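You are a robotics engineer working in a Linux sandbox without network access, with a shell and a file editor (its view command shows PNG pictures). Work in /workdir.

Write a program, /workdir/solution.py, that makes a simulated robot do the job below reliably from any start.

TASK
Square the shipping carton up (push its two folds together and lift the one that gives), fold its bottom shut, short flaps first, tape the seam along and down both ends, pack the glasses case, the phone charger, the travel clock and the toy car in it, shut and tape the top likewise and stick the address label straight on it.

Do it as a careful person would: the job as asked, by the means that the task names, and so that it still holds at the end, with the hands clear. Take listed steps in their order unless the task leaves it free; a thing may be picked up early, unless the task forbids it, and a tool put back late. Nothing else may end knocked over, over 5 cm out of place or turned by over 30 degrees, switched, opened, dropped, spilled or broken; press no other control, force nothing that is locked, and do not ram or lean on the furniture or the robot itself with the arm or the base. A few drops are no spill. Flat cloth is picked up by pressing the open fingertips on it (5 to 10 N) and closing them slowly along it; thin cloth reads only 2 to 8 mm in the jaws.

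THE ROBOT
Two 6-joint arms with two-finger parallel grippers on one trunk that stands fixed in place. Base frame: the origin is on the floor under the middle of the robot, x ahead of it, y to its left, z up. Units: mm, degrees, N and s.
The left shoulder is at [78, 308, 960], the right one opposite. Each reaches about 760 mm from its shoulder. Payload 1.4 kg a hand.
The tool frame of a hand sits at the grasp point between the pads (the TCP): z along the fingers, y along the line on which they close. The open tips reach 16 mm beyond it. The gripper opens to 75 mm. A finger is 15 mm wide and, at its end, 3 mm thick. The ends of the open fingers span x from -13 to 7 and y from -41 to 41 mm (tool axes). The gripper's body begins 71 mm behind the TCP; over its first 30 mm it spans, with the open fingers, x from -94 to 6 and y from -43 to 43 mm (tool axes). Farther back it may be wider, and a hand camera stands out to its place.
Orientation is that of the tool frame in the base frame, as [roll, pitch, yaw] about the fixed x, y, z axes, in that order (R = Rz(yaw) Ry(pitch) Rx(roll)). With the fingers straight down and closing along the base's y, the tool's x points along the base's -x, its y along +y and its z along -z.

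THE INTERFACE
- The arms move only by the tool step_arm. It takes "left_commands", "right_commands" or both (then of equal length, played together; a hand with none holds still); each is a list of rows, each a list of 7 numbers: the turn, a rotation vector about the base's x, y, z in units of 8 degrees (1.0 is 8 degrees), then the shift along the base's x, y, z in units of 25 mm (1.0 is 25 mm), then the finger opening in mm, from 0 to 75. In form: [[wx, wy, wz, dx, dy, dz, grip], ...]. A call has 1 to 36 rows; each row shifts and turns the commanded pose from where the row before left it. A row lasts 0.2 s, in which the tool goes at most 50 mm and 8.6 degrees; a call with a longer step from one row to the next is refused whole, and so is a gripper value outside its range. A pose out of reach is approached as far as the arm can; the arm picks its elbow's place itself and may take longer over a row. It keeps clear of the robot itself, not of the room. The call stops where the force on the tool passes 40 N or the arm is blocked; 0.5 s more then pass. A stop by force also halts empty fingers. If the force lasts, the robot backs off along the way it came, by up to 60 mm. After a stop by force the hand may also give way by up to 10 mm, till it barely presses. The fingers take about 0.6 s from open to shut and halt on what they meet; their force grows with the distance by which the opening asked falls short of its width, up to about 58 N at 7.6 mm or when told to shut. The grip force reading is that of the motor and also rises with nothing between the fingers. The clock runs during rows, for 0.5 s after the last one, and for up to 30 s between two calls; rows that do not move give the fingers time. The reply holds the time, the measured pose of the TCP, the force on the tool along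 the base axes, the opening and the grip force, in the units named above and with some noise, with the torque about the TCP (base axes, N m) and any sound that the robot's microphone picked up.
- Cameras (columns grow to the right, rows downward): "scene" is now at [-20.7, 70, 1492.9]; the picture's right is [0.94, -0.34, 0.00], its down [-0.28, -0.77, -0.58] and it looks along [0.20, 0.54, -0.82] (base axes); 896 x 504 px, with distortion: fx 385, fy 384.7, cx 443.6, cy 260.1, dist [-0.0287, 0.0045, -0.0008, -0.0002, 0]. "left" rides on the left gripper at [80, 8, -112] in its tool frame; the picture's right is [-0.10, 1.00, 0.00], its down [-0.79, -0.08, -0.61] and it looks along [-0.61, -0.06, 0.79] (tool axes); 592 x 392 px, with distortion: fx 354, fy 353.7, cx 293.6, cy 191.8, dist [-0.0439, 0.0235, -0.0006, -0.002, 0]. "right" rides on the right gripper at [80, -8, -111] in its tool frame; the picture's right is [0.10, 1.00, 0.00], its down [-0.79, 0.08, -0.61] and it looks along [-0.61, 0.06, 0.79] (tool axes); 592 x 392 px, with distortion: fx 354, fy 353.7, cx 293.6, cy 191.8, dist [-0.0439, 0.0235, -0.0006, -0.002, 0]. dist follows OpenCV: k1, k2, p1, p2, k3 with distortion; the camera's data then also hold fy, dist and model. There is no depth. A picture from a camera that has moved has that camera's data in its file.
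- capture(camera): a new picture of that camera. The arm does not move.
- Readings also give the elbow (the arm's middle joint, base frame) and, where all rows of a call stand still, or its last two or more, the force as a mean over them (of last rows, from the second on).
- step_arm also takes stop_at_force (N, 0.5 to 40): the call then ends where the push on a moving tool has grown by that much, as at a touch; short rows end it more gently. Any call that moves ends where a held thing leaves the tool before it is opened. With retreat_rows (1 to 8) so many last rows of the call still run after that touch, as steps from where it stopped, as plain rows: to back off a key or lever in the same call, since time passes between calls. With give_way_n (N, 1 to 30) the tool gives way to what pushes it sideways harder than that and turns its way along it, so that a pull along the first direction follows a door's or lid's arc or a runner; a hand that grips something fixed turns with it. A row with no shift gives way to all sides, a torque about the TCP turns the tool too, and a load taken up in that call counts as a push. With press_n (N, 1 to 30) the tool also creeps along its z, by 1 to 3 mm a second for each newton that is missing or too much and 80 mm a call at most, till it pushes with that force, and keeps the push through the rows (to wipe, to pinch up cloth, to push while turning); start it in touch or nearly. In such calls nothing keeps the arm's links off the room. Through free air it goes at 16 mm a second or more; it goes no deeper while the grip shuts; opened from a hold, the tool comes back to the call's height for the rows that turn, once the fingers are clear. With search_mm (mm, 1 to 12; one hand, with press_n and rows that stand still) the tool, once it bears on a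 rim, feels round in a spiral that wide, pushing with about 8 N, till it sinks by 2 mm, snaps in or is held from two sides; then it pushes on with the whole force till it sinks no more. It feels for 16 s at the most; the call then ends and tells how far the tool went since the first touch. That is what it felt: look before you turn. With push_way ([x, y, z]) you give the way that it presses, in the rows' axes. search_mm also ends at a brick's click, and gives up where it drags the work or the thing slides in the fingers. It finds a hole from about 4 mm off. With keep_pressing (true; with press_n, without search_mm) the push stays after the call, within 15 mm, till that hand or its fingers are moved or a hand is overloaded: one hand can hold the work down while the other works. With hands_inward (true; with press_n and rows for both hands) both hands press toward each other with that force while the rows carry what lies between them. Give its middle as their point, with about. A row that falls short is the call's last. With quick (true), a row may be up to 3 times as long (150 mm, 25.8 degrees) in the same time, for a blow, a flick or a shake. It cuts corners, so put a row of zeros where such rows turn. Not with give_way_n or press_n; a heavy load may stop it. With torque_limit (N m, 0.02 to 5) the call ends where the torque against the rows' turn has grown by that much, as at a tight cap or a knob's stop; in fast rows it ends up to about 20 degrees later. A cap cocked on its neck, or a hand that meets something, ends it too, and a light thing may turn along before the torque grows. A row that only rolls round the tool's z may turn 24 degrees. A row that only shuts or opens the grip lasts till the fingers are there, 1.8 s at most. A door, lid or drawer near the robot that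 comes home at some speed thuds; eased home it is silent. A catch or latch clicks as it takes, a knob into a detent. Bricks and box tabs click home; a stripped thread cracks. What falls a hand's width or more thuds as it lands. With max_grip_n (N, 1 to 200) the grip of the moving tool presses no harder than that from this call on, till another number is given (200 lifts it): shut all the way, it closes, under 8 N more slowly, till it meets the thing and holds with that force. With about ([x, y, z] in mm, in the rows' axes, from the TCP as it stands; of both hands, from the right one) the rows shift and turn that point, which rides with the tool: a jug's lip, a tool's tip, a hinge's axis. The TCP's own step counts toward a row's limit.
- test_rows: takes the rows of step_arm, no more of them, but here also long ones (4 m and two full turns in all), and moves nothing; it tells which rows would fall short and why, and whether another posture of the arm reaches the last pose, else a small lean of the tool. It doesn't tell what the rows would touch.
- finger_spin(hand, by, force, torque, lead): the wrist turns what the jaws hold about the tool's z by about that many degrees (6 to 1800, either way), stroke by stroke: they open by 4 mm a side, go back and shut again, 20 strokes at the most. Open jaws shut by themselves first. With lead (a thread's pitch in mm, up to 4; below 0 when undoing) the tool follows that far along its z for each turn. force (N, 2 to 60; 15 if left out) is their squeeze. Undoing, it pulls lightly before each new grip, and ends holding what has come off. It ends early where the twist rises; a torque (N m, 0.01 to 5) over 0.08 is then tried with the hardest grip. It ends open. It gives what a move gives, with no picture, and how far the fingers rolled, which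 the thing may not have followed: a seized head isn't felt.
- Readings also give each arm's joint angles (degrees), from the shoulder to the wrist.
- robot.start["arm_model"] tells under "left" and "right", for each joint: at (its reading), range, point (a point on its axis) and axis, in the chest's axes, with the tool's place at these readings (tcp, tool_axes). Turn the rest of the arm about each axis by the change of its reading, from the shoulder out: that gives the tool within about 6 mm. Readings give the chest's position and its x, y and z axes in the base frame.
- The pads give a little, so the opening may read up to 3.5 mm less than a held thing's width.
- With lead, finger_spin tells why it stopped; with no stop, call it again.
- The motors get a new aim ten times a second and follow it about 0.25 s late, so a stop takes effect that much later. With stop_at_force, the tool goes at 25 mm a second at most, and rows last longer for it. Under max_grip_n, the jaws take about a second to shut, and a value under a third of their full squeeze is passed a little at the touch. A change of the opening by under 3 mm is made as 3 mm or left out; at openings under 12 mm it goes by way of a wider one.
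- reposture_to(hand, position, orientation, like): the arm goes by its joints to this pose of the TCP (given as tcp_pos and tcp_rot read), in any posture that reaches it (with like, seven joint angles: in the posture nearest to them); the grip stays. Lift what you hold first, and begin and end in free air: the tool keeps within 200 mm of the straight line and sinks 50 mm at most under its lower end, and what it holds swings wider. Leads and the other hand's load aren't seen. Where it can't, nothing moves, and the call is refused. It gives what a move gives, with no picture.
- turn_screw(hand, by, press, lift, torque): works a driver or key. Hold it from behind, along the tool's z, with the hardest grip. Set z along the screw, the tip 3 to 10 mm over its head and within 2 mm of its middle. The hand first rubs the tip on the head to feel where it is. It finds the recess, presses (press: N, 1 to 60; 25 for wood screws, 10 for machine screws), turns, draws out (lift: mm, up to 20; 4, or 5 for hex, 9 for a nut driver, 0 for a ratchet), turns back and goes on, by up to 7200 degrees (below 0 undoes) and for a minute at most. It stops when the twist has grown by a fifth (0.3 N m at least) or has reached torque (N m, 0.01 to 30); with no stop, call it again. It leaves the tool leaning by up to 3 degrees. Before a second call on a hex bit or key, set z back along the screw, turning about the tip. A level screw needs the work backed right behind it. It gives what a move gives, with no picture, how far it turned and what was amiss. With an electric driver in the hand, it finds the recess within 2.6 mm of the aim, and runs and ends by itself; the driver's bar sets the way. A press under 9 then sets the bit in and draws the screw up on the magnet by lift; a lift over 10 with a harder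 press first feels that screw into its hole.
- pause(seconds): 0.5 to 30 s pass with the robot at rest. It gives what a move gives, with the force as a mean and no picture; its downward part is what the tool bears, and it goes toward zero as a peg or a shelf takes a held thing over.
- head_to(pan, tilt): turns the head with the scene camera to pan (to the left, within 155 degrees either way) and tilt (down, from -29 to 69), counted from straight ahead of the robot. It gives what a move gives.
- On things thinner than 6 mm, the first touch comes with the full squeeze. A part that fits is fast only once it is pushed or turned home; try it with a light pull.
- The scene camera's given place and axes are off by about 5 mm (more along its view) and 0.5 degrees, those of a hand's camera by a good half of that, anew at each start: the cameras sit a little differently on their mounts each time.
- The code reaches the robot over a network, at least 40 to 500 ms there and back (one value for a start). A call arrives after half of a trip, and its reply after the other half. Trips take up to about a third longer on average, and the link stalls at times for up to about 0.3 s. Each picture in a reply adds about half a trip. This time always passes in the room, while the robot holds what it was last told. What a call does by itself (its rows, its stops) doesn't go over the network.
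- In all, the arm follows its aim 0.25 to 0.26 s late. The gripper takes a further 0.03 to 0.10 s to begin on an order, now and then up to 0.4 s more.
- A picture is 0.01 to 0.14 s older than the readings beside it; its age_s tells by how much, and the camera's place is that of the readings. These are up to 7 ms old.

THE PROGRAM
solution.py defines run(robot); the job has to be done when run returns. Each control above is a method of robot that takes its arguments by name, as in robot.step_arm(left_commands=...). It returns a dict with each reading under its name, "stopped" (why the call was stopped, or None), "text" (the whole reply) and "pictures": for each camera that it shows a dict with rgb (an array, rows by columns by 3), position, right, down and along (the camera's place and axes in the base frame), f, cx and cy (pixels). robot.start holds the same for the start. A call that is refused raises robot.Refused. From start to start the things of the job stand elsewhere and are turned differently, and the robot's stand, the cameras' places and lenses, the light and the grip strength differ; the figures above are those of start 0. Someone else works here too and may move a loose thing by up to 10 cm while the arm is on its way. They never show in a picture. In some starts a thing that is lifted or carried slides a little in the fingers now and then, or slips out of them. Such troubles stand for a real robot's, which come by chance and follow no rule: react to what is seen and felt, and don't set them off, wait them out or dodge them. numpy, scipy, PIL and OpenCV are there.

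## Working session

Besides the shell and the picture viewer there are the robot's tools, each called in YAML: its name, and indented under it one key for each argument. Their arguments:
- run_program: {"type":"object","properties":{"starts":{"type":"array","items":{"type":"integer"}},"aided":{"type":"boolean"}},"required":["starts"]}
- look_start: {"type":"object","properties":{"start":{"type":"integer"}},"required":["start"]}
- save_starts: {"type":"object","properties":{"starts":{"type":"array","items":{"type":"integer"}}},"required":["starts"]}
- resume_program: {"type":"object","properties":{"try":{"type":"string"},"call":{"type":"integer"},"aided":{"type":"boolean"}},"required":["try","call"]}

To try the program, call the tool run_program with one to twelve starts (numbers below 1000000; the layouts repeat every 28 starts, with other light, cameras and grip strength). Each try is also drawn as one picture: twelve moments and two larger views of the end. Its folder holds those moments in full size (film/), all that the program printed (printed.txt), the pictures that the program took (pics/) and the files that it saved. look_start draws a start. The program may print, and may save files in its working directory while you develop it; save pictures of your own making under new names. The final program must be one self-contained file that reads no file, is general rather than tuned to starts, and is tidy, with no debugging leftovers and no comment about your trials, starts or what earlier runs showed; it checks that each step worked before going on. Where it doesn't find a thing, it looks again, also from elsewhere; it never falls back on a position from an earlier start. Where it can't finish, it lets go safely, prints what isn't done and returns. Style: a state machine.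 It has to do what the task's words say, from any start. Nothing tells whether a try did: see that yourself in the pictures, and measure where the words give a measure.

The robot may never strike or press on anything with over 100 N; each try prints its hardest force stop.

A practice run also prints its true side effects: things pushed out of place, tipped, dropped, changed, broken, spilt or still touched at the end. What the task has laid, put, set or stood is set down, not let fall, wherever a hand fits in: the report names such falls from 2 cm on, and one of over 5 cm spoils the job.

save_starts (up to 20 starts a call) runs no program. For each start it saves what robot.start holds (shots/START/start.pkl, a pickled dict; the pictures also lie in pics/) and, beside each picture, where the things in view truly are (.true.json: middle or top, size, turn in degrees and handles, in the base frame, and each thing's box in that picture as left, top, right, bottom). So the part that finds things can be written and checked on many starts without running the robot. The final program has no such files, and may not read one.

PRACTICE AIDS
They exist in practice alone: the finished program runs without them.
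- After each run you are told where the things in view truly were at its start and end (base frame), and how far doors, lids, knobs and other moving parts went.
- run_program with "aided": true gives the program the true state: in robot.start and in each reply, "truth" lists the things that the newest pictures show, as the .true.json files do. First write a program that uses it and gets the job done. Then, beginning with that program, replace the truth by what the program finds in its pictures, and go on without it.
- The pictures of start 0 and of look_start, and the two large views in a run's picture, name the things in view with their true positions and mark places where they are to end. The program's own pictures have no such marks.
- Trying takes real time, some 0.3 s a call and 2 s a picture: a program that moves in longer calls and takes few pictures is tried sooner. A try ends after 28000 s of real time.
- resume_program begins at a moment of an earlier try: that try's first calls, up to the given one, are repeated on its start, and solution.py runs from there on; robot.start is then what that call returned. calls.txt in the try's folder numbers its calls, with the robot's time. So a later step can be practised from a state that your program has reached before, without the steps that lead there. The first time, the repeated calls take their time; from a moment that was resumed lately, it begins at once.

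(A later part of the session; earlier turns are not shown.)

```bash
cd /workdir && cat src/c_plan.py src/d_sight.py
```

```text
# ---------------------------------------------------------------- planning

AMPLE, ENOUGH, SCANT = 25.0, 12.0, 6.0           # room: more is no better, it is not worth making more, it barely does
# How much nearer than the forearm each ball may come to the work: the fingertips touch it.
LEEWAY = np.r_[np.repeat((99, 99, 22, 17, 15, 14, 14, 14), 2), [12] * (len(HAND_BALLS) + 2), [0] * 7]


class Ways:
    """The paths that a hand may take: a function of some numbers, and the lowest, best and highest of each."""

    def __init__(self, path, *ranges, load=None, fuss=16):
        self.path, self.load, self.fuss = path, load, fuss
        self.low, self.best, self.high = np.array(ranges, float).T

    def draw(self, rng, about, spread):
        reach, count = (self.high - self.low) * spread, min(6 ** len(about), 300)
        low, high = np.maximum(self.low, about - reach), np.minimum(self.high, about + reach)
        return np.vstack([about, rng.uniform(low, high, (count, len(about)))])

    def oddness(self, numbers):
        return self.fuss * (((numbers - self.best) / (self.high - self.low + 1e-9)) ** 2).sum(axis=1)


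@dataclass
class Choice:
    """One of a hand's ways, and the room that it leaves to joint limits, obstacles and the other arm."""
    ways: Ways
    numbers: np.ndarray
    room: float = -1e3
    merit: float = -1e3
    balls: np.ndarray = None

    @property
    def aims(self):
        return self.ways.path(*self.numbers)


def choose(arm, ways, numbers, obstacles, other):
    """The best of some ways, given the other arm's balls at each aim of its path."""
    aims = ways.path(*numbers.T[..., None])
    q = np.stack([np.broadcast_to(arm.joints(aim), (len(numbers), 6)) for aim in aims], axis=1)
    room = np.minimum((q - Q_LOW) * (3, 3, 0.9, 3, 3, 3), (Q_HIGH - q) * 3).min(axis=(1, 2), initial=AMPLE)
    if room.max() < -AMPLE:
        return Choice(ways, numbers[room.argmax()], room.max(), room.max())
    kept = np.argsort(-np.minimum(room + AMPLE * (np.arange(len(room)) == 0), 12), kind='stable')[:50]
    numbers, q, room = numbers[kept], q[kept], room[kept]
    balls = []
    for k, aim in enumerate(aims):
        balls.append(arm.balls(q[:, k], aim.grip, ways.load))
        near = (aim.near + TABLE).gaps(balls[-1][:, :len(LEEWAY)]) + LEEWAY
        room = np.minimum(room, np.minimum(near.min(axis=1), (obstacles.gaps(balls[-1]) + 5 * (balls[-1][..., 3] < 18)).min(axis=1)))
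    balls = np.stack(balls, axis=1)
    if other is not None:
        room = np.minimum(room, gaps_between(balls, other).min(axis=(1, 2)) - 6)
    merit = room - ways.oddness(numbers)
    best = merit.argmax()
    return Choice(ways, numbers[best], room[best], merit[best], balls[best])


def plan(body, obstacles, ways, rounds=10):
    """A choice for each hand that has ways; the hands choose in turn, ever nearer to their last choice.

    Of a list of such ways the best is taken.
    """
    if isinstance(ways, list):
        return max((plan(body, obstacles, one, rounds) for one in ways), key=partial(least, measure='merit'))
    rng = np.random.default_rng(0)
    chosen = {hand: Choice(ways[hand], ways[hand].best) for hand in ways}
    for spread, hand in itertools.product((1, 0.5, 0.2, 1, 0.5, 0.3, 0.2, 0.15, 0.1, 0.06)[:rounds], ways):
        idle = body.arms[OTHER[hand]]
        other = chosen[idle.hand].balls if idle.hand in ways else idle.balls(idle.q)
        numbers = ways[hand].draw(rng, chosen[hand].numbers, spread)
        chosen[hand] = choose(body.arms[hand], ways[hand], numbers, obstacles, other)
        if chosen[hand].balls is None:
            return {hand: chosen[hand]}
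    return chosen


def least(chosen, measure='room'):
    return min(getattr(choice, measure) for choice in chosen.values())
# ---------------------------------------------------------------- sight

class View:
    """A picture, its camera's place, and the parts of the robot that hide some of it."""

    def __init__(self, picture, screens):
        self.light = np.log(cv2.GaussianBlur(np.asarray(picture['rgb'], np.float32), (0, 0), 0.7) + 8)
        self.p = vec(*picture['position'])
        self.R = axes(vec(*picture['along']), vec(*picture['right']))
        self.K = np.array([[picture['f'], 0, picture['cx']], [0, picture.get('fy', picture['f']), picture['cy']],
                           [0, 0, 1]], float)
        self.distortion = vec(*picture.get('dist', [0] * 5))
        self.screens = screens[(screens[:, :3] - self.p) @ self.R[:, 2] > 40 + screens[:, 3]]

    def moved(self, shift, turn):
        """The same view from a camera shifted and turned; what hides things near the camera goes along."""
        view = copy.copy(self)
        view.p, view.R = self.p + shift, turn @ self.R
        view.screens = carried(self.screens - (*self.p, 0), view.p, turn)
        return view

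    def project(self, points):
        local = (points - self.p) @ self.R
        depth = np.maximum(local[..., 2], 1)
        x, y = local[..., 0] / depth, local[..., 1] / depth
        square = np.minimum(x * x + y * y, 3)
        k1, k2, p1, p2, k3 = self.distortion
        scale = 1 + square * (k1 + square * (k2 + square * k3)) + 2 * np.clip(p1 * y + p2 * x, -0.1, 0.1)
        return np.stack([self.K[0, 0] * (x * scale + p2 * square) + self.K[0, 2],
                         self.K[1, 1] * (y * scale + p1 * square) + self.K[1, 2]], axis=-1)

    def shows(self, points, margin=0.03):
        """Which points are in the picture and not behind the robot."""
        pixels, distance = self.project(points), norm(points - self.p)
        centres = self.screens[:, :3] - self.p
        along = np.clip(unit(points - self.p) @ centres.T, 0, distance[..., None])
        aside = dot(centres, centres) - 2 * along * (unit(points - self.p) @ centres.T) + along ** 2
        hidden = (aside < (self.screens[:, 3] + margin * norm(centres)) ** 2).any(axis=-1)
        return ~hidden & (pixels > 3).all(axis=-1) & (pixels < vec(*self.light.shape[1::-1]) - 4).all(axis=-1)

    def hidden(self):
        """A mask of the pixels that the robot may hide."""
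        mask = np.zeros(self.light.shape[:2], np.uint8)
        for *centre, radius in self.screens:
            ring = axes(centre - self.p, Y)[:, :2] @ [cos(np.arange(0, 360, 30)), sin(np.arange(0, 360, 30))]
            cv2.fillPoly(mask, [self.project(centre + ring.T * (radius + 0.025 * norm(centre - self.p))).astype(np.int32)], 1)
        return mask > 0


def sample(image, pixels):
    """An image's values at these pixels, with its channels last."""
    flat = pixels.reshape(-1, pixels.shape[-2], 2).astype(np.float32)
    parts = [cv2.remap(image, flat[k:k + 30000], None, cv2.INTER_LINEAR, borderMode=cv2.BORDER_REPLICATE)
             for k in range(0, len(flat), 30000)]
    return np.concatenate(parts).reshape(pixels.shape[:-1] + (-1,))


def contrast(inside, outside):
    """With one channel, how much higher the inside is; with more, how much it differs."""
    step = inside - outside
    return step[..., 0] if step.shape[-1] == 1 else norm(step)


class Outline:
    """Points on those edges of some blocks that a view shows against something farther off."""

    def __init__(self, view, blocks, spacing, covers=Blocks()):
        index, local, along = blocks.edge_points(spacing)
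        points = blocks.world(index, local)
        rays, distance = unit(points - view.p), norm(points - view.p)
        aside = unit(cross(rays, blocks.world(index, local + along) - points))
        one, other = (blocks.depths(view.p, unit(rays + sign * aside / distance[:, None])) - distance
                      for sign in (0.3, -0.3))
        keep = (np.minimum(one, other) > -4) & (np.minimum(one, other) < 12) & (np.maximum(one, other) > 25)
        keep &= covers.depths(view.p, rays) > distance - 2
        self.index, self.local, self.along = index[keep], local[keep], along[keep]
        self.outward = (aside * np.sign(one - other)[:, None])[keep]

    def points(self, blocks):
        return blocks.world(self.index, self.local)

    def normals(self, view, blocks):
        """The way out of the outline at each point, in the picture."""
        pixels = view.project(self.points(blocks))
        normals = unit(view.project(blocks.world(self.index, self.local + self.along)) - pixels)[:, ::-1] * (1, -1)
        return normals * np.sign(dot(view.project(self.points(blocks) + self.outward) - pixels, normals))[:, None]


def find_edges(cue, pixels, normals, reach):
    """How far along each normal the clearest edge of the cue lies, and how clear it is."""
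    steps = np.arange(-reach - 1.5, reach + 1.6, 0.5)
    profile = sample(cue, pixels[:, None] + normals[:, None] * steps[:, None])
    strength = contrast(profile[:, :-4], profile[:, 4:])
    steps = steps[2:-2]
    best = np.clip((strength * (1 - 0.5 * (steps / (reach + 1)) ** 2)).argmax(axis=1), 1, len(steps) - 2)
    before, peak, after = (strength[np.arange(len(best)), best + k] for k in (-1, 0, 1))
    between = np.clip(0.5 * (before - after) / np.minimum(before - 2 * peak + after, -1e-6), -1, 1)
    return steps[best] + 0.5 * between, peak


def fit_edges(model, cues, spread, reaches, spacing=6.0, covers=Blocks()):
    """The changes to a model that lay its outlines on the cues' edges, and each view's share of points that fit.

    model(changes) gives a view and some blocks for each cue; spread is how large each change may well be.
    """
    changes = np.zeros(len(spread))
    for reach in reaches:
        scene = model(changes)
        outlines = [Outline(view, blocks, spacing, covers) for view, blocks in scene]
        found = []
        for (view, blocks), outline, cue in zip(scene, outlines, cues):
            points, normals = outline.points(blocks), outline.normals(view, blocks)
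            found.append((normals, view.shows(points), *find_edges(cue, view.project(points), normals, reach)))
        normals, shown, offsets, strength = map(np.concatenate, zip(*found))
        places = [dot(normals, np.concatenate([view.project(outline.points(blocks))
                                               for (view, blocks), outline in zip(model(changes + nudge), outlines)]))
                  for nudge in np.vstack([0 * spread, np.diag(0.01 * spread)])]
        slopes = (places[1:] - places[0]).T / (0.01 * spread)
        step, noise = np.zeros(len(spread)), max(0.6, reach / 4)
        for _ in range(6):
            weights = shown * np.clip(2 * strength - 0.6, 0, 1) / (noise ** 2 + (offsets - slopes @ step) ** 2)
            step = np.linalg.solve((slopes.T * weights) @ slopes + np.diag(spread ** -2.0),
                                   (slopes.T * weights) @ offsets - changes / spread ** 2)
        changes = changes + step
    return changes, [(shown & (abs(offsets) < 1.5) & (strength > 0.4)).sum() / max(shown.sum(), 0.25 * len(shown))
                     for _, shown, offsets, strength in found]


def scan(view, cue, thing, radius, yaws, stride=5.0):
    """The place within a radius, and the yaw among those given, at which a thing's outline shows best."""
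    ticks = np.arange(-(radius // stride), radius // stride + 1) * stride
    shifts = np.stack(np.meshgrid(ticks, ticks, [0]), axis=-1).reshape(-1, 1, 3)
    open_view = 1 - view.hidden().astype(np.float32)
    best = (-np.inf, thing)
    for yaw in yaws:
        turned = thing.moved(NONE, yaw - thing.yaw)
        blocks = turned.blocks
        outline = Outline(view, blocks, max(7.0, blocks.half.max() / 8))
        points = outline.points(blocks)
        aside = outline.normals(view, blocks) * (1.2 + 0.6 * stride * view.K[0, 0] / norm(thing.centre - view.p))
        pixels = view.project(points + shifts)
        clear = np.clip(contrast(sample(cue, pixels - aside), sample(cue, pixels + aside)), -0.5, 1.3)
        seen = sample(open_view, pixels)[..., 0]
        scores = dot(np.tanh(clear), seen) / np.maximum(seen.sum(axis=1), 0.75 * len(points))
        if scores.max() > best[0]:
            best = (scores.max(), turned.moved(shifts[scores.argmax(), 0]))
    return best


def evidence(view, cue, blocks):
    """The length of outline that shows where these blocks have it, less the length that does not."""
    outline = Outline(view, blocks, 8.0)
    points = outline.points(blocks)
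    strength = find_edges(cue, view.project(points), outline.normals(view, blocks), 1)[1]
    return 8 * dot(np.tanh(strength) - 0.55, view.shows(points))


def blobs(view, cue, height, size, count=4):
    """The places at some height over the table where the cue stands out most over a patch of this size."""
    grid = np.stack(np.meshgrid(np.arange(-100, 1000, 5.0), np.arange(-900, 900, 5.0), [height]), axis=-1)[:, :, 0]
    pixels = view.project(grid)
    inside = (pixels > 0).all(axis=-1) & (pixels < view.light.shape[1::-1]).all(axis=-1)
    plan = sample(cue, pixels)[..., 0]
    plan = (cv2.GaussianBlur(plan, (0, 0), size / 20) - cv2.GaussianBlur(plan, (0, 0), size / 9)) * inside
    peaks = plan * (plan == cv2.dilate(plan, np.ones((9, 9))))
    return grid.reshape(-1, 3)[np.argsort(-peaks, axis=None)[:count]]


class Eyes:
    """The three cameras, with the faults of their mounts."""

    def __init__(self, robot, body):
        self.robot, self.body = robot, body
        self.faults = {camera: np.zeros(6) for camera in ('scene', *HANDS)}
        self.calibrated = False

    def raw(self, camera):
        """A view placed as the robot reads it, with the posture of the arm that carries the camera."""
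        picture = self.robot.capture(camera=camera)['pictures'][camera]
        arms = self.body.arms
        screens = [arm.nominal.balls(arm.q, arm.width) if hand == camera else arm.balls(arm.q)
                   for hand, arm in arms.items()]
        view = View(picture, np.vstack(screens))
        return (view, arms[camera].reading, arms[camera].q) if camera in arms else (view,)

    @staticmethod
    def corrected(faults, chain, view, reading=None, q=None):
        """A raw view, placed where its camera truly was."""
        shift, turn = NONE, np.eye(3)
        if reading:
            p, R = chain.pose(q)
            turn = R @ reading[1].T
            shift = p + turn @ (view.p - reading[0]) - view.p
        view = view.moved(shift, turn)
        view.p, view.R = view.p + view.R @ faults[:3], view.R @ from_rotvec(faults[3:])
        return view

    def view(self, camera='scene'):
        chain = self.body.arms[camera].chain if camera in HANDS else None
        return self.corrected(self.faults[camera], chain, *self.raw(camera))

    def calibrate(self, shots, thing):
        """Find the faults of arms and cameras from raw views of one thing; tell where it is and how each view fits."""
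        arm_spread = [1, 0.4, 0.4, 1.3, 1.8, 2.2, 4, 3, 3, 0.6, 0.5, 2.5, 2.5, 3, 0.25, 0.25, 0.2]
        spread = vec(*arm_spread, *arm_spread, 5, 5, 8, 0.5, 0.5, 0.5, 15, 15, 3)

        def unpack(changes):
            chains = {hand: Chain(hand, changes[k:k + 11]) for hand, k in zip(HANDS, (0, 17))}
            faults = {'left': changes[11:17], 'right': changes[28:34], 'scene': changes[34:40]}
            return chains, faults, thing.moved(vec(*changes[40:42], 0), changes[42])

        def model(changes):
            chains, faults, placed = unpack(changes)
            blocks = placed.blocks
            return [(self.corrected(faults[camera], chains.get(camera), *shot), blocks) for camera, shot in shots]

        cues = [brownness(shot[0]) for _, shot in shots]
        changes, shares = fit_edges(model, cues, spread, (50, 35, 20, 10, 5, 3, 3), spacing=8)
        chains, self.faults, placed = unpack(changes)
        for hand, arm in self.body.arms.items():
            q = arm.joints(arm.aim)
            arm.chain = chains[hand]
            arm.aim = arm.posture(q)
        self.calibrated = True
        return placed, shares


# Cues: images in which a thing stands out from its surroundings by about 1.

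def brownness(view):
    return (view.light[..., 0] - view.light[..., 2]) / 0.3


def red_tint(view):
    tint = view.light[..., 0] - view.light[..., 1]
    return tint - np.median(tint)


def redness(view):
    return np.clip(red_tint(view) - 0.25, 0, 0.5) / 0.35


def leather(view):
    tint = cv2.GaussianBlur(red_tint(view), (0, 0), 1)
    near_red = cv2.dilate((tint > 0.6).astype(np.float32), np.ones((7, 7)))
    return np.clip(tint, 0, 0.3) / 0.2 * (1 - near_red)


def tealness(view):
    return np.clip(-red_tint(view), 0, 0.5) / 0.3


def whiteness(view):
    return view.light.min(axis=2) / 0.25


def darkness(view):
    return -view.light[..., 0] / 0.6


def colour(view):
    return view.light / 0.25


def cardboard(view):
    return np.dstack([1.4 * brownness(view), view.light[..., 1] / 0.4])
```

```bash
cd /workdir && cat src/e_things.py
```

```text
# ---------------------------------------------------------------- the things

LENGTH, WIDTH, BOARD, FLAP, SLOT = 220.0, 150.0, 3.7, 76.0, 6.0
LONG_HINGE, SHORT_HINGE = 50.7, 46.8             # from the middle of the walls
LEAFLET_LEAN = 33.0

SHAPES = {
    'table': Blocks(upright((0, 0, -1), (1200, 820, 2))),
    'leaflet': Blocks((rot(X, -LEAFLET_LEAN) @ Z * 148.5, rot(X, -LEAFLET_LEAN), (210, 1, 148.5))),
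    'tray': Blocks(upright((0, 0, 13), (240, 200, 2))),
    'feeder': Blocks(upright((0, 10, 37), (120, 100, 74))),
    'label': Blocks(upright((0, 0, 74.5), (76, 114, 1))),
    'gun': Blocks(upright((-90, -17, 29), (125, 20, 30)),
                  *(upright((35, 8, 29), (108, 21.5, 50), yaw) for yaw in np.arange(0, 180, 22.5))),
    'case': rounded((0, 0, 22), vec(145, 54, 36), 9),
    'charger': Blocks(upright((0, 0, 31), (30, 42, 2))),
    'clock': rounded((0, 0, 32), vec(56, 28, 56), 5),
    'car': Blocks(upright((0, 0, 20), (30, 76, 16)), upright((0, 0, 34), (28, 34, 14))),
}
# What is in the arms' way, where that is more; nothing is known of the room on either side of the table.
BULK = {
    'table': Blocks(upright((-700, -200, 0), (200, 1600, 2000)), upright((700, -200, 0), (200, 1600, 2000))),
    'tray': Blocks(upright((0, 0, 7), (240, 200, 14))),
    'gun': SHAPES['gun'] + Blocks(upright((115, -30, 29), (82, 70, 58)), upright((35, -5, 29), (130, 90, 58))),
    'charger': Blocks(upright((0, 0, 18), (30, 42, 28))),
}
CUES = {'carton': brownness, 'table': colour, 'leaflet': whiteness, 'tray': colour, 'feeder': darkness,
        'label': whiteness, 'gun': brownness, 'case': leather, 'charger': whiteness, 'clock': tealness, 'car': redness}


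@dataclass
class Thing:
    """A rigid thing on the table."""
    name: str
    centre: np.ndarray
    yaw: float = 0.0

    @cached_property
    def R(self):
        return rot(Z, self.yaw)

    @property
    def blocks(self):
        return SHAPES[self.name].placed(self.centre, self.R)

    @property
    def bulk(self):
        return BULK[self.name].placed(self.centre, self.R) if self.name in BULK else self.blocks

    @property
    def place(self):
        return vec(*self.centre[:2], self.yaw)

    def at(self, place):
        return replace(self, centre=on_table(place), yaw=place[2])

    def point(self, *local):
        return self.centre + self.R @ local

    def moved(self, shift, turn=0.0):
        return replace(self, centre=self.centre + shift, yaw=self.yaw + turn)


@dataclass
class Flap:
    """The hinge of a flap: its middle, the ways along it, into the carton and up the open flap, and its length."""
    hinge: np.ndarray
    along: np.ndarray
    inward: np.ndarray
    up: np.ndarray
    length: float

    def radial(self, angle):
        return self.up * cos(angle) + self.inward * sin(angle)

    def normal(self, angle):
        """The way that the flap's outer face looks."""
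        return self.radial(angle - 90)

    def point(self, angle, radius, off=0.0, along=0.0):
        return self.hinge + self.radial(angle) * radius + self.normal(angle) * off + self.along * along

    def block(self, angle):
        return (self.point(angle, FLAP / 2), np.transpose([self.along, self.normal(angle), self.radial(angle)]),
                (self.length / 2, BOARD / 2, FLAP / 2))


@dataclass
class Carton(Thing):
    """The carton. Its centre is the spot of the table under its middle, and its x runs along its length.

    Its walls make the angle corner with each other. Its sides count from the end at +x to the left;
    upper and lower hold their flaps' angles. A lying carton's upper flaps point to its -y.
    """
    lying: bool = True
    corner: float = 2.0
    upper: tuple = (0, 0, 0, 0)
    lower: tuple = (0, 0, 0, 0)

    @cached_property
    def frame(self):
        """The middle of the walls, and axes with z toward the upper flaps."""
        if self.lying:
            return self.centre + Z * (BOARD + WIDTH / 2 * sin(self.corner)), self.R @ rot(X, 90)
        return self.centre + Z * (LONG_HINGE + (BOARD / 2 if any(self.lower) else FLAP)), self.R

    def flap(self, side, end=1):
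        middle, R = self.frame
        length, width = R[:, 0] * LENGTH, R @ heading(self.corner) * WIDTH
        out, along = ((length, width), (width, -length), (-length, -width), (-width, length))[side]
        inward, up = cross(R[:, 2], unit(along)), R[:, 2] * end
        hinge = middle + out / 2 - inward * BOARD / 2 + up * (LONG_HINGE if side % 2 else SHORT_HINGE)
        return Flap(hinge, unit(along), inward, up, norm(along) - SLOT)

    @cached_property
    def blocks(self):
        blocks = []
        for side in range(4):
            upper, lower = self.flap(side), self.flap(side, -1)
            blocks += [upper.block(self.upper[side]), lower.block(self.lower[side]),
                       ((upper.hinge + lower.hinge) / 2, np.transpose([upper.along, upper.inward, upper.up]),
                        ((upper.length + SLOT) / 2, BOARD / 2, norm(upper.hinge - lower.hinge) / 2))]
        return Blocks(*blocks)

    @property
    def slack(self):
        """Whether the walls are up, but free to swing out of square."""
        return self.corner > 10 and not any(self.lower) and max(self.upper) < 60

    def with_flap(self, side, angle):
        return replace(self, upper=(*self.upper[:side], angle, *self.upper[side + 1:]))

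    def end_for_end(self):
        """The same standing carton, with its sides counted from the other end."""
        upper, lower = (angles[2:] + angles[:2] for angles in (self.upper, self.lower))
        return replace(self, yaw=self.yaw + (180 if self.yaw < -50 else -180), upper=upper, lower=lower)

    def tipped(self):
        """The carton after a quarter turn that takes its top to its +y."""
        if self.lying:
            return replace(self, lying=False)
        upper, lower = (tuple(angles[side] for side in (0, 3, 2, 1)) for angles in (self.lower, self.upper))
        return replace(self, lying=True, upper=upper, lower=lower, corner=180 - self.corner)

    def on_way(self, goal, share, lift):
        """The carton in the hands, part of the way to a goal; to one a quarter turn on, it rolls over an edge."""
        middle = self.frame[0] + (goal.frame[0] - self.frame[0]) * share
        turn = rot(Z, (goal.yaw - self.yaw) * share)
        held = replace(self, corner=self.corner + (goal.corner - self.corner) * share)
        if goal.lying != self.lying:
            first, last = self.frame[0] - self.centre, goal.frame[0] - goal.centre
            edge, last_edge = self.centre + self.R[:, 1] * last[2], goal.centre - goal.R[:, 1] * first[2]
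            turn = turn @ rot(self.R[:, 0], -90 * share)
            middle = edge + (last_edge - edge) * min(1, 2 * share) + turn @ (self.frame[0] - edge)
        held.frame = (middle + Z * lift, turn @ self.frame[1])
        return held


def on_table(point):
    return vec(point[0], point[1], TABLE_TOP)


def refine(view, thing, cue, reaches=(5, 3, 2), covers=Blocks()):
    """A thing's exact place, from a near guess, and the share of its outline that shows there."""
    def placed(changes):
        return thing.moved(vec(*changes[:2], 0), changes[2])

    spacing = max(3.0, thing.blocks.half.max() / 30)
    changes, shares = fit_edges(lambda changes: [(view, placed(changes).blocks)], [cue], vec(15, 15, 8),
                                reaches, spacing, covers)
    return placed(changes), shares[0]


def search(view, thing, cue, seeds, radius, yaws, stride=5.0):
    """The best match of a thing near any of the seeds, with its score."""
    score, found = max((scan(view, cue, replace(thing, centre=on_table(seed)), radius, yaws, stride)
                        for seed in seeds), key=lambda match: match[0])
    return score, refine(view, found, cue, (stride + 1, 3, 2))[0]


def match_carton(view, guess, radius, turn):
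    """The carton's place and shape near a guess, and the share of its outline that shows there."""
    cue = cardboard(view)
    sprung = [10 < angle < 89.5 for angle in guess.upper]

    def fitted(carton, flaps, reaches):
        def changed(by):
            shaped = replace(carton, corner=carton.corner + by[3], upper=tuple(carton.upper + by[4:]))
            return shaped.moved(vec(*by[:2], 0), by[2])

        spread = vec(15, 15, 8, 10 if carton.slack else 0.001, *(0.001 + flaps * vec(*sprung)))
        changes, shares = fit_edges(lambda by: [(view, changed(by).blocks)], [cue], spread, reaches)
        return changed(changes), shares[0]

    corners = range(18, 125, 14) if guess.slack else [guess.corner]
    matches = sorted((scan(view, cue, replace(guess, corner=corner), radius, guess.yaw + np.arange(-turn, turn + 1, 6), 9)
                      for corner in corners if abs(corner - guess.corner) < 2.5 * turn), key=lambda match: -match[0])
    carton = max((fitted(match, 0, (8, 5, 3)) for _, match in matches[:3]), key=lambda fit: fit[1])[0]
    for side in (3, 1, 0, 2):
        if sprung[side]:
            carton = max((carton.with_flap(side, angle) for angle in range(-6, 90, 4)),
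                         key=lambda other: evidence(view, cue, other.blocks))
    return fitted(carton, 2, (3, 2, 2))


def survey(view):
    """All things on the table as one view shows them, each with the score of its match."""
    found = {}

    def find(thing, seeds, radius, yaws, stride):
        found[thing.name] = search(view, thing, CUES[thing.name](view), seeds, radius, yaws, stride)
        return found[thing.name][1]

    carton = find(Carton('carton', NONE), blobs(view, brownness(view), 750, 300), 48, range(0, 180, 4), 8)
    find(Thing('gun', NONE), blobs(view, redness(view), 790, 110, 3), 56, range(0, 360, 8), 8)
    clock = find(Thing('clock', NONE), blobs(view, tealness(view), 780, 50, 3), 15, range(0, 180, 8), 3)
    case = find(Thing('case', NONE), [clock.centre], 160, range(0, 180, 6), 5)
    find(Thing('car', NONE), [clock.centre], 160, range(0, 180, 8), 4)
    tray = find(Thing('tray', NONE), [(clock.centre + case.centre) / 2], 45, range(0, 180, 2), 3)
    find(Thing('charger', NONE), [tray.centre], 110, range(0, 180, 10), 4)
    print_closed = cv2.morphologyEx(whiteness(view), cv2.MORPH_CLOSE, np.ones((5, 5)))
    label = find(Thing('label', NONE), blobs(view, print_closed, 815, 80, 12), 20, range(0, 180, 5), 4)
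    find(Thing('feeder', NONE), [label.centre], 36, [label.yaw, label.yaw - 180], 4)
    leaflet = find(Thing('leaflet', NONE), [carton.centre + X * 200], 320, range(-150, -30, 3), 8)
    find(Thing('table', NONE), [leaflet.centre], 120, leaflet.yaw + np.arange(-15, 15), 6)
    found['carton'] = found['carton'][0], min((carton, carton.moved(NONE, -180)), key=lambda c: slot_light(view, c))
    return found


def slot_light(view, carton):
    """How light a view is where a flat carton has its two dark slots."""
    slots = [carton.flap(1, end).point(0, radius, BOARD / 2, LENGTH / 2 + aside)
             for end in (1, -1) for radius in range(10, 70, 5) for aside in range(-6, 7)]
    return sample(whiteness(view), view.project(np.array(slots))).reshape(-1, 13).min(axis=1).mean()


def prong_lines(view, charger):
    """How clearly fine lines show where a charger has its prongs."""
    patch = np.array([[charger.point(x, y, 18) for x in range(-10, 11)] for y in range(26, 36, 2)])
    return abs(np.diff(sample(view.light, view.project(patch))[..., 1].mean(axis=0), 2)).mean()
```

```bash
cd /workdir && cat src/f_moves.py
```

```text
# ---------------------------------------------------------------- how the hands may do each step
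# Each function here gives, for one or both hands, the ways among which the planner chooses.

CAMERA_AT = vec(80, 0, -112)                     # in the tool's axes
CLEAR_SIGHT = unit(vec(-0.38, 0, 0.92))          # where a hand camera looks past the fingers
GENTLE = 20.0                                    # the grip on the goods
SQUEEZE = 11.0                                   # with which the hands carry the carton between them
# The stages of a way along which the carton is taken: the share of the way, and the lift.
STAGES = (0, 0), (0, 10), (0.25, 10), (0.5, 10), (0.75, 10), (1, 10), (1, 0)
# The leading fingertip's way in creasing a short flap: inside the hinge, below it, and the jaws' opening.
DEEP_CREASE = (42, 25, 60), (32, 42, 40), (27, 44, 30)
SHALLOW_CREASE = (44, 18, 66), (42, 28, 58), (40, 33, 52)
# The push that a long flap takes at each angle.
LONG_FOLD = (0, 2), (12, 5.5), (23, 7), (34, 7), (46, 7), (60, 7), (75, 7), (90, 8)


def dragging(carton, goal):
    """Both hands press on the flat carton and slide it."""
    clear = 30 + WIDTH * sin(carton.corner)

    def path(side, apart, across, lean, toward, roll):
        R = axes(leaning(heading(toward), lean), heading(toward + roll))
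        spot = X * -side * apart + Y * across + Z * 11
        begin, end = (at.centre + times(at.R, spot) for at in (carton, goal))
        pull = 3 * (end - begin) / (norm(end - begin)[..., None] + 10)
        return [Aim(point, rot(Z, at.yaw - carton.yaw) @ R, TIP, push, 0)
                for at, point, push in ((carton, begin + Z * clear, NONE), (carton, begin, Z * -6), (goal, end, pull - Z * 6),
                                        (goal, end, Z * -2), (goal, end + Z * clear, NONE))]

    return {hand: Ways(partial(path, SIDE[hand]), (80, 120, 150), (-35, 0, 35), (0, 0, 40), (-70, 0, 70),
                       (90, 180, 270)) for hand in HANDS}


def pin(carton, lean, depth, aside):
    """Shut fingertips on the strip of the flat carton's lower layer that shows in front of the short flap."""
    u, v, _ = carton.R.T
    point = carton.flap(3).point(0, FLAP - depth, -BOARD / 2, 15)
    return Aim(point, axes(leaning(v, lean) + u * sin(aside), -u), TIP, grip=0)


def on_fold(carton, corner, lean, aside):
    """An open hand's lower fingertip behind the right fold, when the walls have opened so far."""
    u, v, _ = carton.R.T
    foot = carton.point((LENGTH - WIDTH * cos(carton.corner)) / 2, -28, 2)
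    out = (WIDTH - 3) * cos(corner) + max(0, corner - 60) * 0.25
    up = WIDTH * sin(corner) - min(corner / 4, 13)
    return Aim(foot + u * out + Z * up, axes(leaning(-u, lean) + v * sin(aside), -v), TIP - Y * 38, grip=75)


def squaring(carton):
    """The left hand holds the lower layer down, the right pushes its fold toward the other and lifts it."""
    u, v, _ = carton.R.T

    def opened(corner):
        return replace(carton, corner=corner).moved(u * WIDTH / 2 * (cos(corner) - cos(carton.corner))).blocks

    def left(lean, aside):
        return [pin(carton, 28, -20, aside), pin(carton, 28, 5, aside).by(near=opened(22)), pin(carton, lean, -20, aside),
                *(pin(carton, lean, lean / 4, aside).by(near=opened(corner)) for corner in (50, 90, 135))]

    def right(*lean):
        return [on_fold(carton, 0, *lean).by(u * 20), on_fold(carton, 22, *lean), on_fold(carton, 0, *lean),
                *(on_fold(carton, corner, *lean) for corner in (50, 90, 150))]

    return {'left': Ways(left, (32, 46, 55), (-5, 0, 35)), 'right': Ways(right, (18, 25, 40), (-10, 0, 40))}


def carrying(carton, goal, left, from_above):
    """The jaws stand astride two edges, and the outer pads hold the stiff carton by two opposite walls.

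    In a quarter turn the hands go along for the first half; then the carton pivots between the pads.
    """
    pivot = 45 * (goal.lying != carton.lying)

    def path(side, inward, pitch, face):
        depth = np.clip(75 * sin(inward) * cos(abs(pitch) + pivot / 2) - 14, 20, 42)

        def hold(share, lift, off=0.0):
            held, slope = carton.on_way(goal, share, lift), pitch + pivot * min(0.5, 1.5 - 2 * share)
            wall, away = held.flap(side), -Z if carton.lying else -held.flap(left).along
            away, down, half = (-wall.up, -away, LONG_HINGE) if from_above else (away, -wall.up, wall.length / 2 + SLOT)
            ahead = away * cos(slope) + down * sin(slope)
            R = axes(ahead * cos(inward) + wall.inward * sin(inward), cross(ahead, wall.inward) * np.sign(face))
            middle = (wall.hinge + held.flap(side, -1).hinge) / 2
            return Aim(middle - wall.inward * (BOARD / 2 + off) + away * (depth - half), R, TIP + Y * 37.5 * np.sign(face),
                       wall.inward * (0 if off else SQUEEZE), 75, held.blocks)

        return [hold(0, 0, 30), hold(0, 0, 3), *(hold(*stage) for stage in STAGES), hold(1, -4), hold(1, 0, 3), hold(1, 0, 25)]

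    return {hand: Ways(partial(path, side), (28 + pivot / 3, 45 + pivot / 5, 65), (pivot * 0.7 - 45, 0, 45 - pivot * 0.7), (-1, 0.01, 1))
            for hand, side in zip(HANDS, (left, (left + 2) % 4))}


def means_of_moving(carton, goal):
    """The holds by which the carton can be taken to a goal."""
    if carton.corner < 25:
        return [dragging(carton, goal)]
    if goal.lying and not carton.slack:
        return [carrying(carton, goal, 2, False)]
    if carton.lying:
        return [pinching(carton, goal, **{hand: 1}) for hand in HANDS]
    lefts = [side for side in range(4) if carton.flap(side).inward[1] + goal.flap(side).inward[1] < -0.6]
    pinches = [pinching(carton, goal, left=left, right=(left + 2) % 4)
               for left in lefts if max(carton.upper[left % 2::2]) < 15]
    return pinches + [carrying(carton, goal, left, above) for left in lefts for above in (False, True) if not carton.slack]


def tipping(carton):
    return means_of_moving(carton, carton.tipped())


def pinching(carton, goal, **sides):
    """Each hand pinches the open flap on a side; so they take the carton to its goal."""
    def path(side, along, slant, face, first_bend, last_bend):
        def hold(share, lift, grip=0, back=0.0):
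            held = carton.on_way(goal, share, lift)
            flap, bend = held.flap(side), carton.upper[side] + first_bend + (last_bend - first_bend) * share
            R = axes(flap.along * sin(slant) - flap.radial(bend) * cos(slant), flap.along * np.sign(face))
            return Aim(flap.point(bend, 58 + back, 0, along), R, grip=grip, near=held.blocks if grip else Blocks())

        return [hold(0, 0, 56, 45), hold(0, 0, 56), hold(0, 0), *(hold(*stage) for stage in STAGES),
                hold(1, 0, 40), hold(1, 0, 40, 42)]

    spread, bend = (45, 14) if carton.lying else (85, 5) if 1 in sides.values() else (30, 5)
    return {hand: Ways(partial(path, side), (-spread, 0, spread), (-55, 0, 55), (-1, 0.01, 1), *[(-bend, 0, bend)] * 2)
            for hand, side in sides.items()}


def with_flaps(carton, **angles):
    """The carton with its upper flaps at these angles: short and long, or far and near for one long flap."""
    names = (('short',), ('far', 'long'), ('short',), ('near', 'long'))
    return replace(carton, upper=tuple(next((angles[name] for name in own if name in angles), old)
                                       for own, old in zip(names, carton.upper)))


def leading_tip(flap, into, across, face, near, point, push=NONE, grip=75):
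    """An aim for the inner fingertip of a hand that leans into the carton over a flap's hinge, and closes across it."""
    closing = flap.radial(90 - into)
    z = times(rot(closing, across), flap.radial(180 - into))
    return Aim(point, axes(z, cross(closing * np.sign(face), z)), TIP + Y * np.sign(face) * grip / 2, push, grip, near)


def folding_short(carton):
    """An open hand's leading finger folds a short flap in; astride the wall, the jaws then crease it beyond flat."""
    near = with_flaps(carton, short=170).blocks

    def path(side, *stance):
        flap = carton.flap(side)
        tip = partial(leading_tip, flap, *stance, near)
        crease = SHALLOW_CREASE if side == 0 and any(carton.lower) else DEEP_CREASE
        return [tip(flap.point(0, 61, 28)),
                *(tip(flap.point(angle, 61 - angle / 9, 4), flap.normal(angle) * -min(2 + angle / 6, 5))
                  for angle in range(0, 91, 15)),
                *(tip(flap.point(90, inside, -below), Z * -4, grip) for inside, below, grip in crease),
                tip(flap.point(90, 42, -25), grip=64), tip(flap.point(90, 45, 30)), tip(flap.point(90, -30, 45))]

    return {hand: Ways(partial(path, side), (0, 12, 22), (-50, 0, 50), (-1, 0.01, 1))
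            for hand, side in zip(HANDS, (2, 0))}


def folding_long(carton):
    """Each hand in turn folds a long flap, while the other backs the opposite wall.

    Where the short flap at its end has sprung up, the right hand stands astride the wall and holds that down too.
    """
    sprung = carton.upper[0] < 80
    along = 50.0 * sprung
    shut = with_flaps(carton, short=95, long=90).blocks

    def stages(side, into, across, roll):
        flap = carton.flap(side)
        R = axes(leaning(flap.inward, into) + flap.along * np.tan(np.radians(across)), heading(roll))

        def tip(angle, radius, off, force=0.0):
            return Aim(flap.point(angle, radius, off) + carton.R[:, 0] * along, R, TIP, flap.normal(angle) * -force, 0,
                       shut + Blocks(flap.block(angle)))

        fold = [tip(0, 65, 24), *(tip(angle, 65 - angle / 20, 5, force) for angle, force in LONG_FOLD), tip(60, 60, 8), tip(30, 55, 15)]
        back = [tip(0, -12, 24), *(tip(0, -12, 5, force * cos(angle)) for angle, force in LONG_FOLD)]
        return fold, back + back[:1] * 2

    def left(*stance):
        fold, back = stages(1, *stance)
        return fold[:1] + fold + back[:1] + back

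    def right(into, across, roll, aside, face):
        fold, back = stages(3, into, across, roll)
        if not sprung:
            return back[:1] + back + fold[:1] + fold
        flap = carton.flap(3)
        tip = partial(leading_tip, flap, 6, aside, face, shut + Blocks(flap.block(0)), grip=36)
        above, on = tip(flap.point(90, 20, 92, along + 5)), tip(flap.point(90, 24, 0, along + 5))
        stand = [on.by(flap.inward * 9 + Z * -3, push=aim.push - Z * 3) for aim in back[1:-2]]
        return [above, on, *stand, on, above, above.by(flap.inward * -50), *fold]

    stance = (10, 28, 50), (-45, 0, 45), (0, 180, 360)
    return {'left': Ways(left, *stance), 'right': Ways(right, *stance, (-30, 0, 30), (-1, 0.01, 1))}


# The tape gun in the left hand, whose fingers slant along the handle toward the roller.
GUN_HOLD, GUN_AXES = vec(-55, -17, 29), axes(leaning(X, 42), -X)
GUN_BALLS = np.array([(*vec(35, 8, 29) + 30 * heading(angle), 30) for angle in range(0, 360, 60)]
                     + [(x, y, z, 13) for x, y in ((143, -52), (125, -30), (105, -5)) for z in (13, 45)]
                     + [(x, -17, 29, 17) for x in range(-140, -20, 25)]
                     + [(x, -34 - x / 10, 3, 5) for x in range(-30, 120, 36)], float)
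GUN = Load(5.4, (vec(25, -2, 29) - GUN_HOLD) @ GUN_AXES, carried(GUN_BALLS, -GUN_HOLD @ GUN_AXES, GUN_AXES.T))
ROLLER = (vec(143, -52, 29) - GUN_HOLD) @ GUN_AXES
# The roller's way: along the seam and above it, the handle's lean ahead, and the push ahead and down.
# On the end wall the gun is tilted back till its blade cuts.
STROKE = ((-88, 10, 56, 1.5, 8), (-100, 14, 56, 0, 0), (-132, 12, 56, 0, 0), (-132, -26, 56, 0, 0),
          (-122, -26, 56, -6, 0), (-122, -56, 56, -6, 1), (-124, -58, 45, -7, 0), (-128, -58, 32, -7, 0),
          (-145, -54, 38, 0, 0), (-145, 20, 42, 0, 0))


def on_seam(carton, along, up):
    return carton.frame[0] + carton.R[:, 0] * along + Z * (LONG_HINGE + BOARD / 2 + up)


def fetching(gun):
    """The left hand comes down on the handle of the lying gun."""
    def path(ahead, rise):
        grasp = Aim(gun.point(*GUN_HOLD), gun.R @ GUN_AXES, grip=60)
        return [grasp.by(gun.R[:, 0] * ahead + Z * rise), grasp]

    return {'left': Ways(path, (-20, 0, 60), (45, 60, 70))}


def rolling(carton, along, up, lean, forward, down):
    """The gun with its roller at a place by the seam, on its way toward the robot."""
    ahead, across = -carton.R[:, 0], -carton.R[:, 1]
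    return Aim(on_seam(carton, along, up), axes(across, leaning(-ahead, lean)) @ GUN_AXES, ROLLER,
               ahead * forward - Z * down, 0)


def taping(carton, begin=15):
    """The right hand holds the near flap down; the roller shuts the far one and lays tape to the near end and down it."""
    shut = with_flaps(carton, short=90, long=90)
    far, near = shut.flap(1), shut.flap(3)

    def gun(lean):
        landing = [rolling(shut, begin, up, lean, 0, down).by(far.point(max(angle, carton.upper[1]), FLAP) - far.point(90, FLAP))
                   for angle, up, down in ((45, 35, 0), (45, 15, 0), (60, 12, 4), (75, 12, 6), (90, 12, 11))]
        return landing[:1] * 4 + landing + [rolling(shut, *stage) for stage in STROKE + STROKE[-1:]]

    def holder(along, lean, toward, roll):
        R = axes(leaning(heading(carton.yaw + toward), lean), heading(roll))
        aims = [Aim(near.point(angle, 45, off, along), R, TIP, near.normal(angle) * -force, 0,
                    shut.blocks + Blocks(near.block(angle), far.block(45)))
                for angle, off, force in ((45, 25, 0), (48, 5, 1), (62, 5, 3), (76, 5, 6), (90, 3, 14), (90, 25, 0))]
        return aims[:-1] + aims[-2:-1] * (4 + len(STROKE)) + aims[-1:]

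    return {'left': Ways(gun, (40, 48, 58), load=GUN),
            'right': Ways(holder, (0, 60, 92), (0, 10, 55), (30, 90, 200), (90, 200, 330))}


def peering(hand, point, carton):
    """A hand's camera looks down on a point, as steeply as may be."""
    def path(tilt_x, tilt_y, roll, distance):
        R = axes(X * sin(tilt_x) + Y * sin(tilt_y) - Z, heading(roll)) @ axes(CLEAR_SIGHT, X).T
        return [Aim(point, R, CAMERA_AT + CLEAR_SIGHT * distance, grip=75, near=carton.blocks)]

    return {hand: Ways(path, (-30, 0, 30), (-30, 0, 30), (0, 180, 360), (200, 230, 330))}


@dataclass
class Stowage:
    """How a good is packed."""
    place: tuple                                 # in the carton
    turn: float                                  # against the carton
    width: float                                 # in the jaws
    leeway: float                                # how far off its middle they may hold it
    slope: float                                 # how steeply it may come down without toppling


GOODS = {'charger': Stowage((-39, 31), 90, 30, 9, 36), 'car': Stowage((60, 31), 90, 32, 5, 20),
         'case': Stowage((22, -29), 0, 54, 20, 10), 'clock': Stowage((2, 35), 90, 56, 0, 16)}


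def stowed(carton, name):
    return Thing(name, carton.point(*GOODS[name].place, 2 * BOARD - 4), carton.yaw + GOODS[name].turn)


def packing(carton, good, others, packed):
    """The right hand takes a good from among others and stands it in the carton.

    It leans to fit between the flaps, so the good may come down on one edge first.
    """
    stowage, goal = GOODS[good.name], stowed(carton, good.name)
    inside = sum((stowed(carton, name).bulk for name in packed), carton.blocks)
    along, across = heading(-stowage.turn), heading(90 - stowage.turn)
    outline = SHAPES[good.name].balls(10)[:, :3]
    half_length, height = (outline @ along).max(), max(29, outline[:, 2].max() - 14)

    def path(face, ends, lean, tilt, pitch, pick_tilt, off, higher):
        R = axes(leaning(along, lean - pitch), along * face)
        at = times(np.swapaxes(R, -1, -2), -along * off - Z * (height + higher))
        pick = Aim(good.centre + Z * 4, rot(Z, good.yaw + ends) @ R, at)
        pick = Aim(pick.tcp, rot(Z, good.yaw + ends) @ rot(along, pick_tilt) @ R, grip=stowage.width + 18, near=others)
        R = goal.R @ rot(across, -pitch) @ R
        rise = abs(sin(tilt)) * stowage.width / 2 + abs(sin(pitch)) * half_length
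        place = Aim(goal.centre + Z * rise, rot(carton.R[:, 0], tilt) @ R, at, grip=stowage.width + 8, near=inside)
        return [pick.by(Z * 20 - pick.R[..., 2] * 35), pick, place, place.by(Z * 110),
                place.by(Z * 184 - carton.R[:, 1] * max(0, y), R=rot(carton.R[:, 0], 12) @ R)]

    (x, y), slope = stowage.place, stowage.slope
    return [{'right': Ways(partial(path, face, ends), x / 2.2 + vec(-16, 0, 16), y / 3 + vec(-6, 0, 6), (-slope, 0, slope),
                           (-20, 0, 20), vec(-1, x / 60, 1) * stowage.leeway, (-2, 0, 2), fuss=20)}
            for face in (1, -1) for ends in (0, 180)[:1 + (good.name != 'charger')]]


def on_label(label, slant, pitch, face):
    """Fingertips that close from above and below on the label's free end."""
    ahead = heading(label.yaw + 90 + slant)
    R = axes(leaning(ahead, 90 - pitch), cross(ahead, Z) * np.sign(face))
    return Aim(label.point(0, -46, 75) + label.R[:, 0] * 27 * sin(slant), R, Z * 10, grip=30)


def label_on(carton, ends, aside):
    """The label in its place: along the seam, with its free end toward one end of the carton."""
    top = on_seam(carton, -42 * np.sign(ends), 0) + carton.R[:, 1] * aside
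    return Thing('label', top - Z * 75, carton.yaw - 90 * np.sign(ends))


def dab(label, x, y, lean, toward, roll):
    """Shut fingertips that press on a spot of the label."""
    return Aim(label.point(x, y, 75), axes(leaning(heading(toward), lean), heading(roll)), TIP, Z * -8, 0)


def labelling(carton, label):
    """The right hand draws the label off the feeder and brings it to the carton, where the left presses it on."""
    def ways(goal):
        def right(slant, pitch, face):
            hold = on_label(label, slant, pitch, face)
            laid = on_label(goal, slant, pitch + 4, face).by(Z * 7, grip=0, near=carton.blocks)
            return [hold.by(hold.R[..., 2] * vec(-35, -35, 0)), hold, hold.by(label.R[:, 1] * -15 + Z * 100, grip=0),
                    laid.by(Z * 60), laid, laid.by(laid.R[..., 2] * -45, grip=14)]

        def left(*stance):
            press = dab(goal, 0, 18, *stance).by(near=carton.blocks)
            return [press.by(Z * 55, push=NONE)] * 4 + [press] * 2

        return {'right': Ways(right, (-90, 0, 90), (2, 8, 20), (-1, 0.01, 1)),
                'left': Ways(left, (0, 8, 45), (-120, -45, 30), (60, 180, 300))}

    return [ways(label_on(carton, ends, -28 * np.sign(carton.R[0, 1]))) for ends in (1, -1)]


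def smoothing(label):
    """A hand dabs the laid label all over."""
    def path(*stance):
        dabs = [dab(label, x * way, y, *stance)
                for y, way in ((46, 1), (23, -1), (0, 1), (-23, -1), (-46, 1)) for x in (-25, 0, 25)]
        clear = [press.by(Z * 9, push=NONE) for press in dabs]
        return [clear[0].by(Z * 30), *itertools.chain(*zip(clear, dabs, dabs, clear)), clear[-1].by(Z * 30)]

    return [{hand: Ways(path, (0, 0, 20), (-120, 0, 120), (60, 180, 300))} for hand in HANDS]
```

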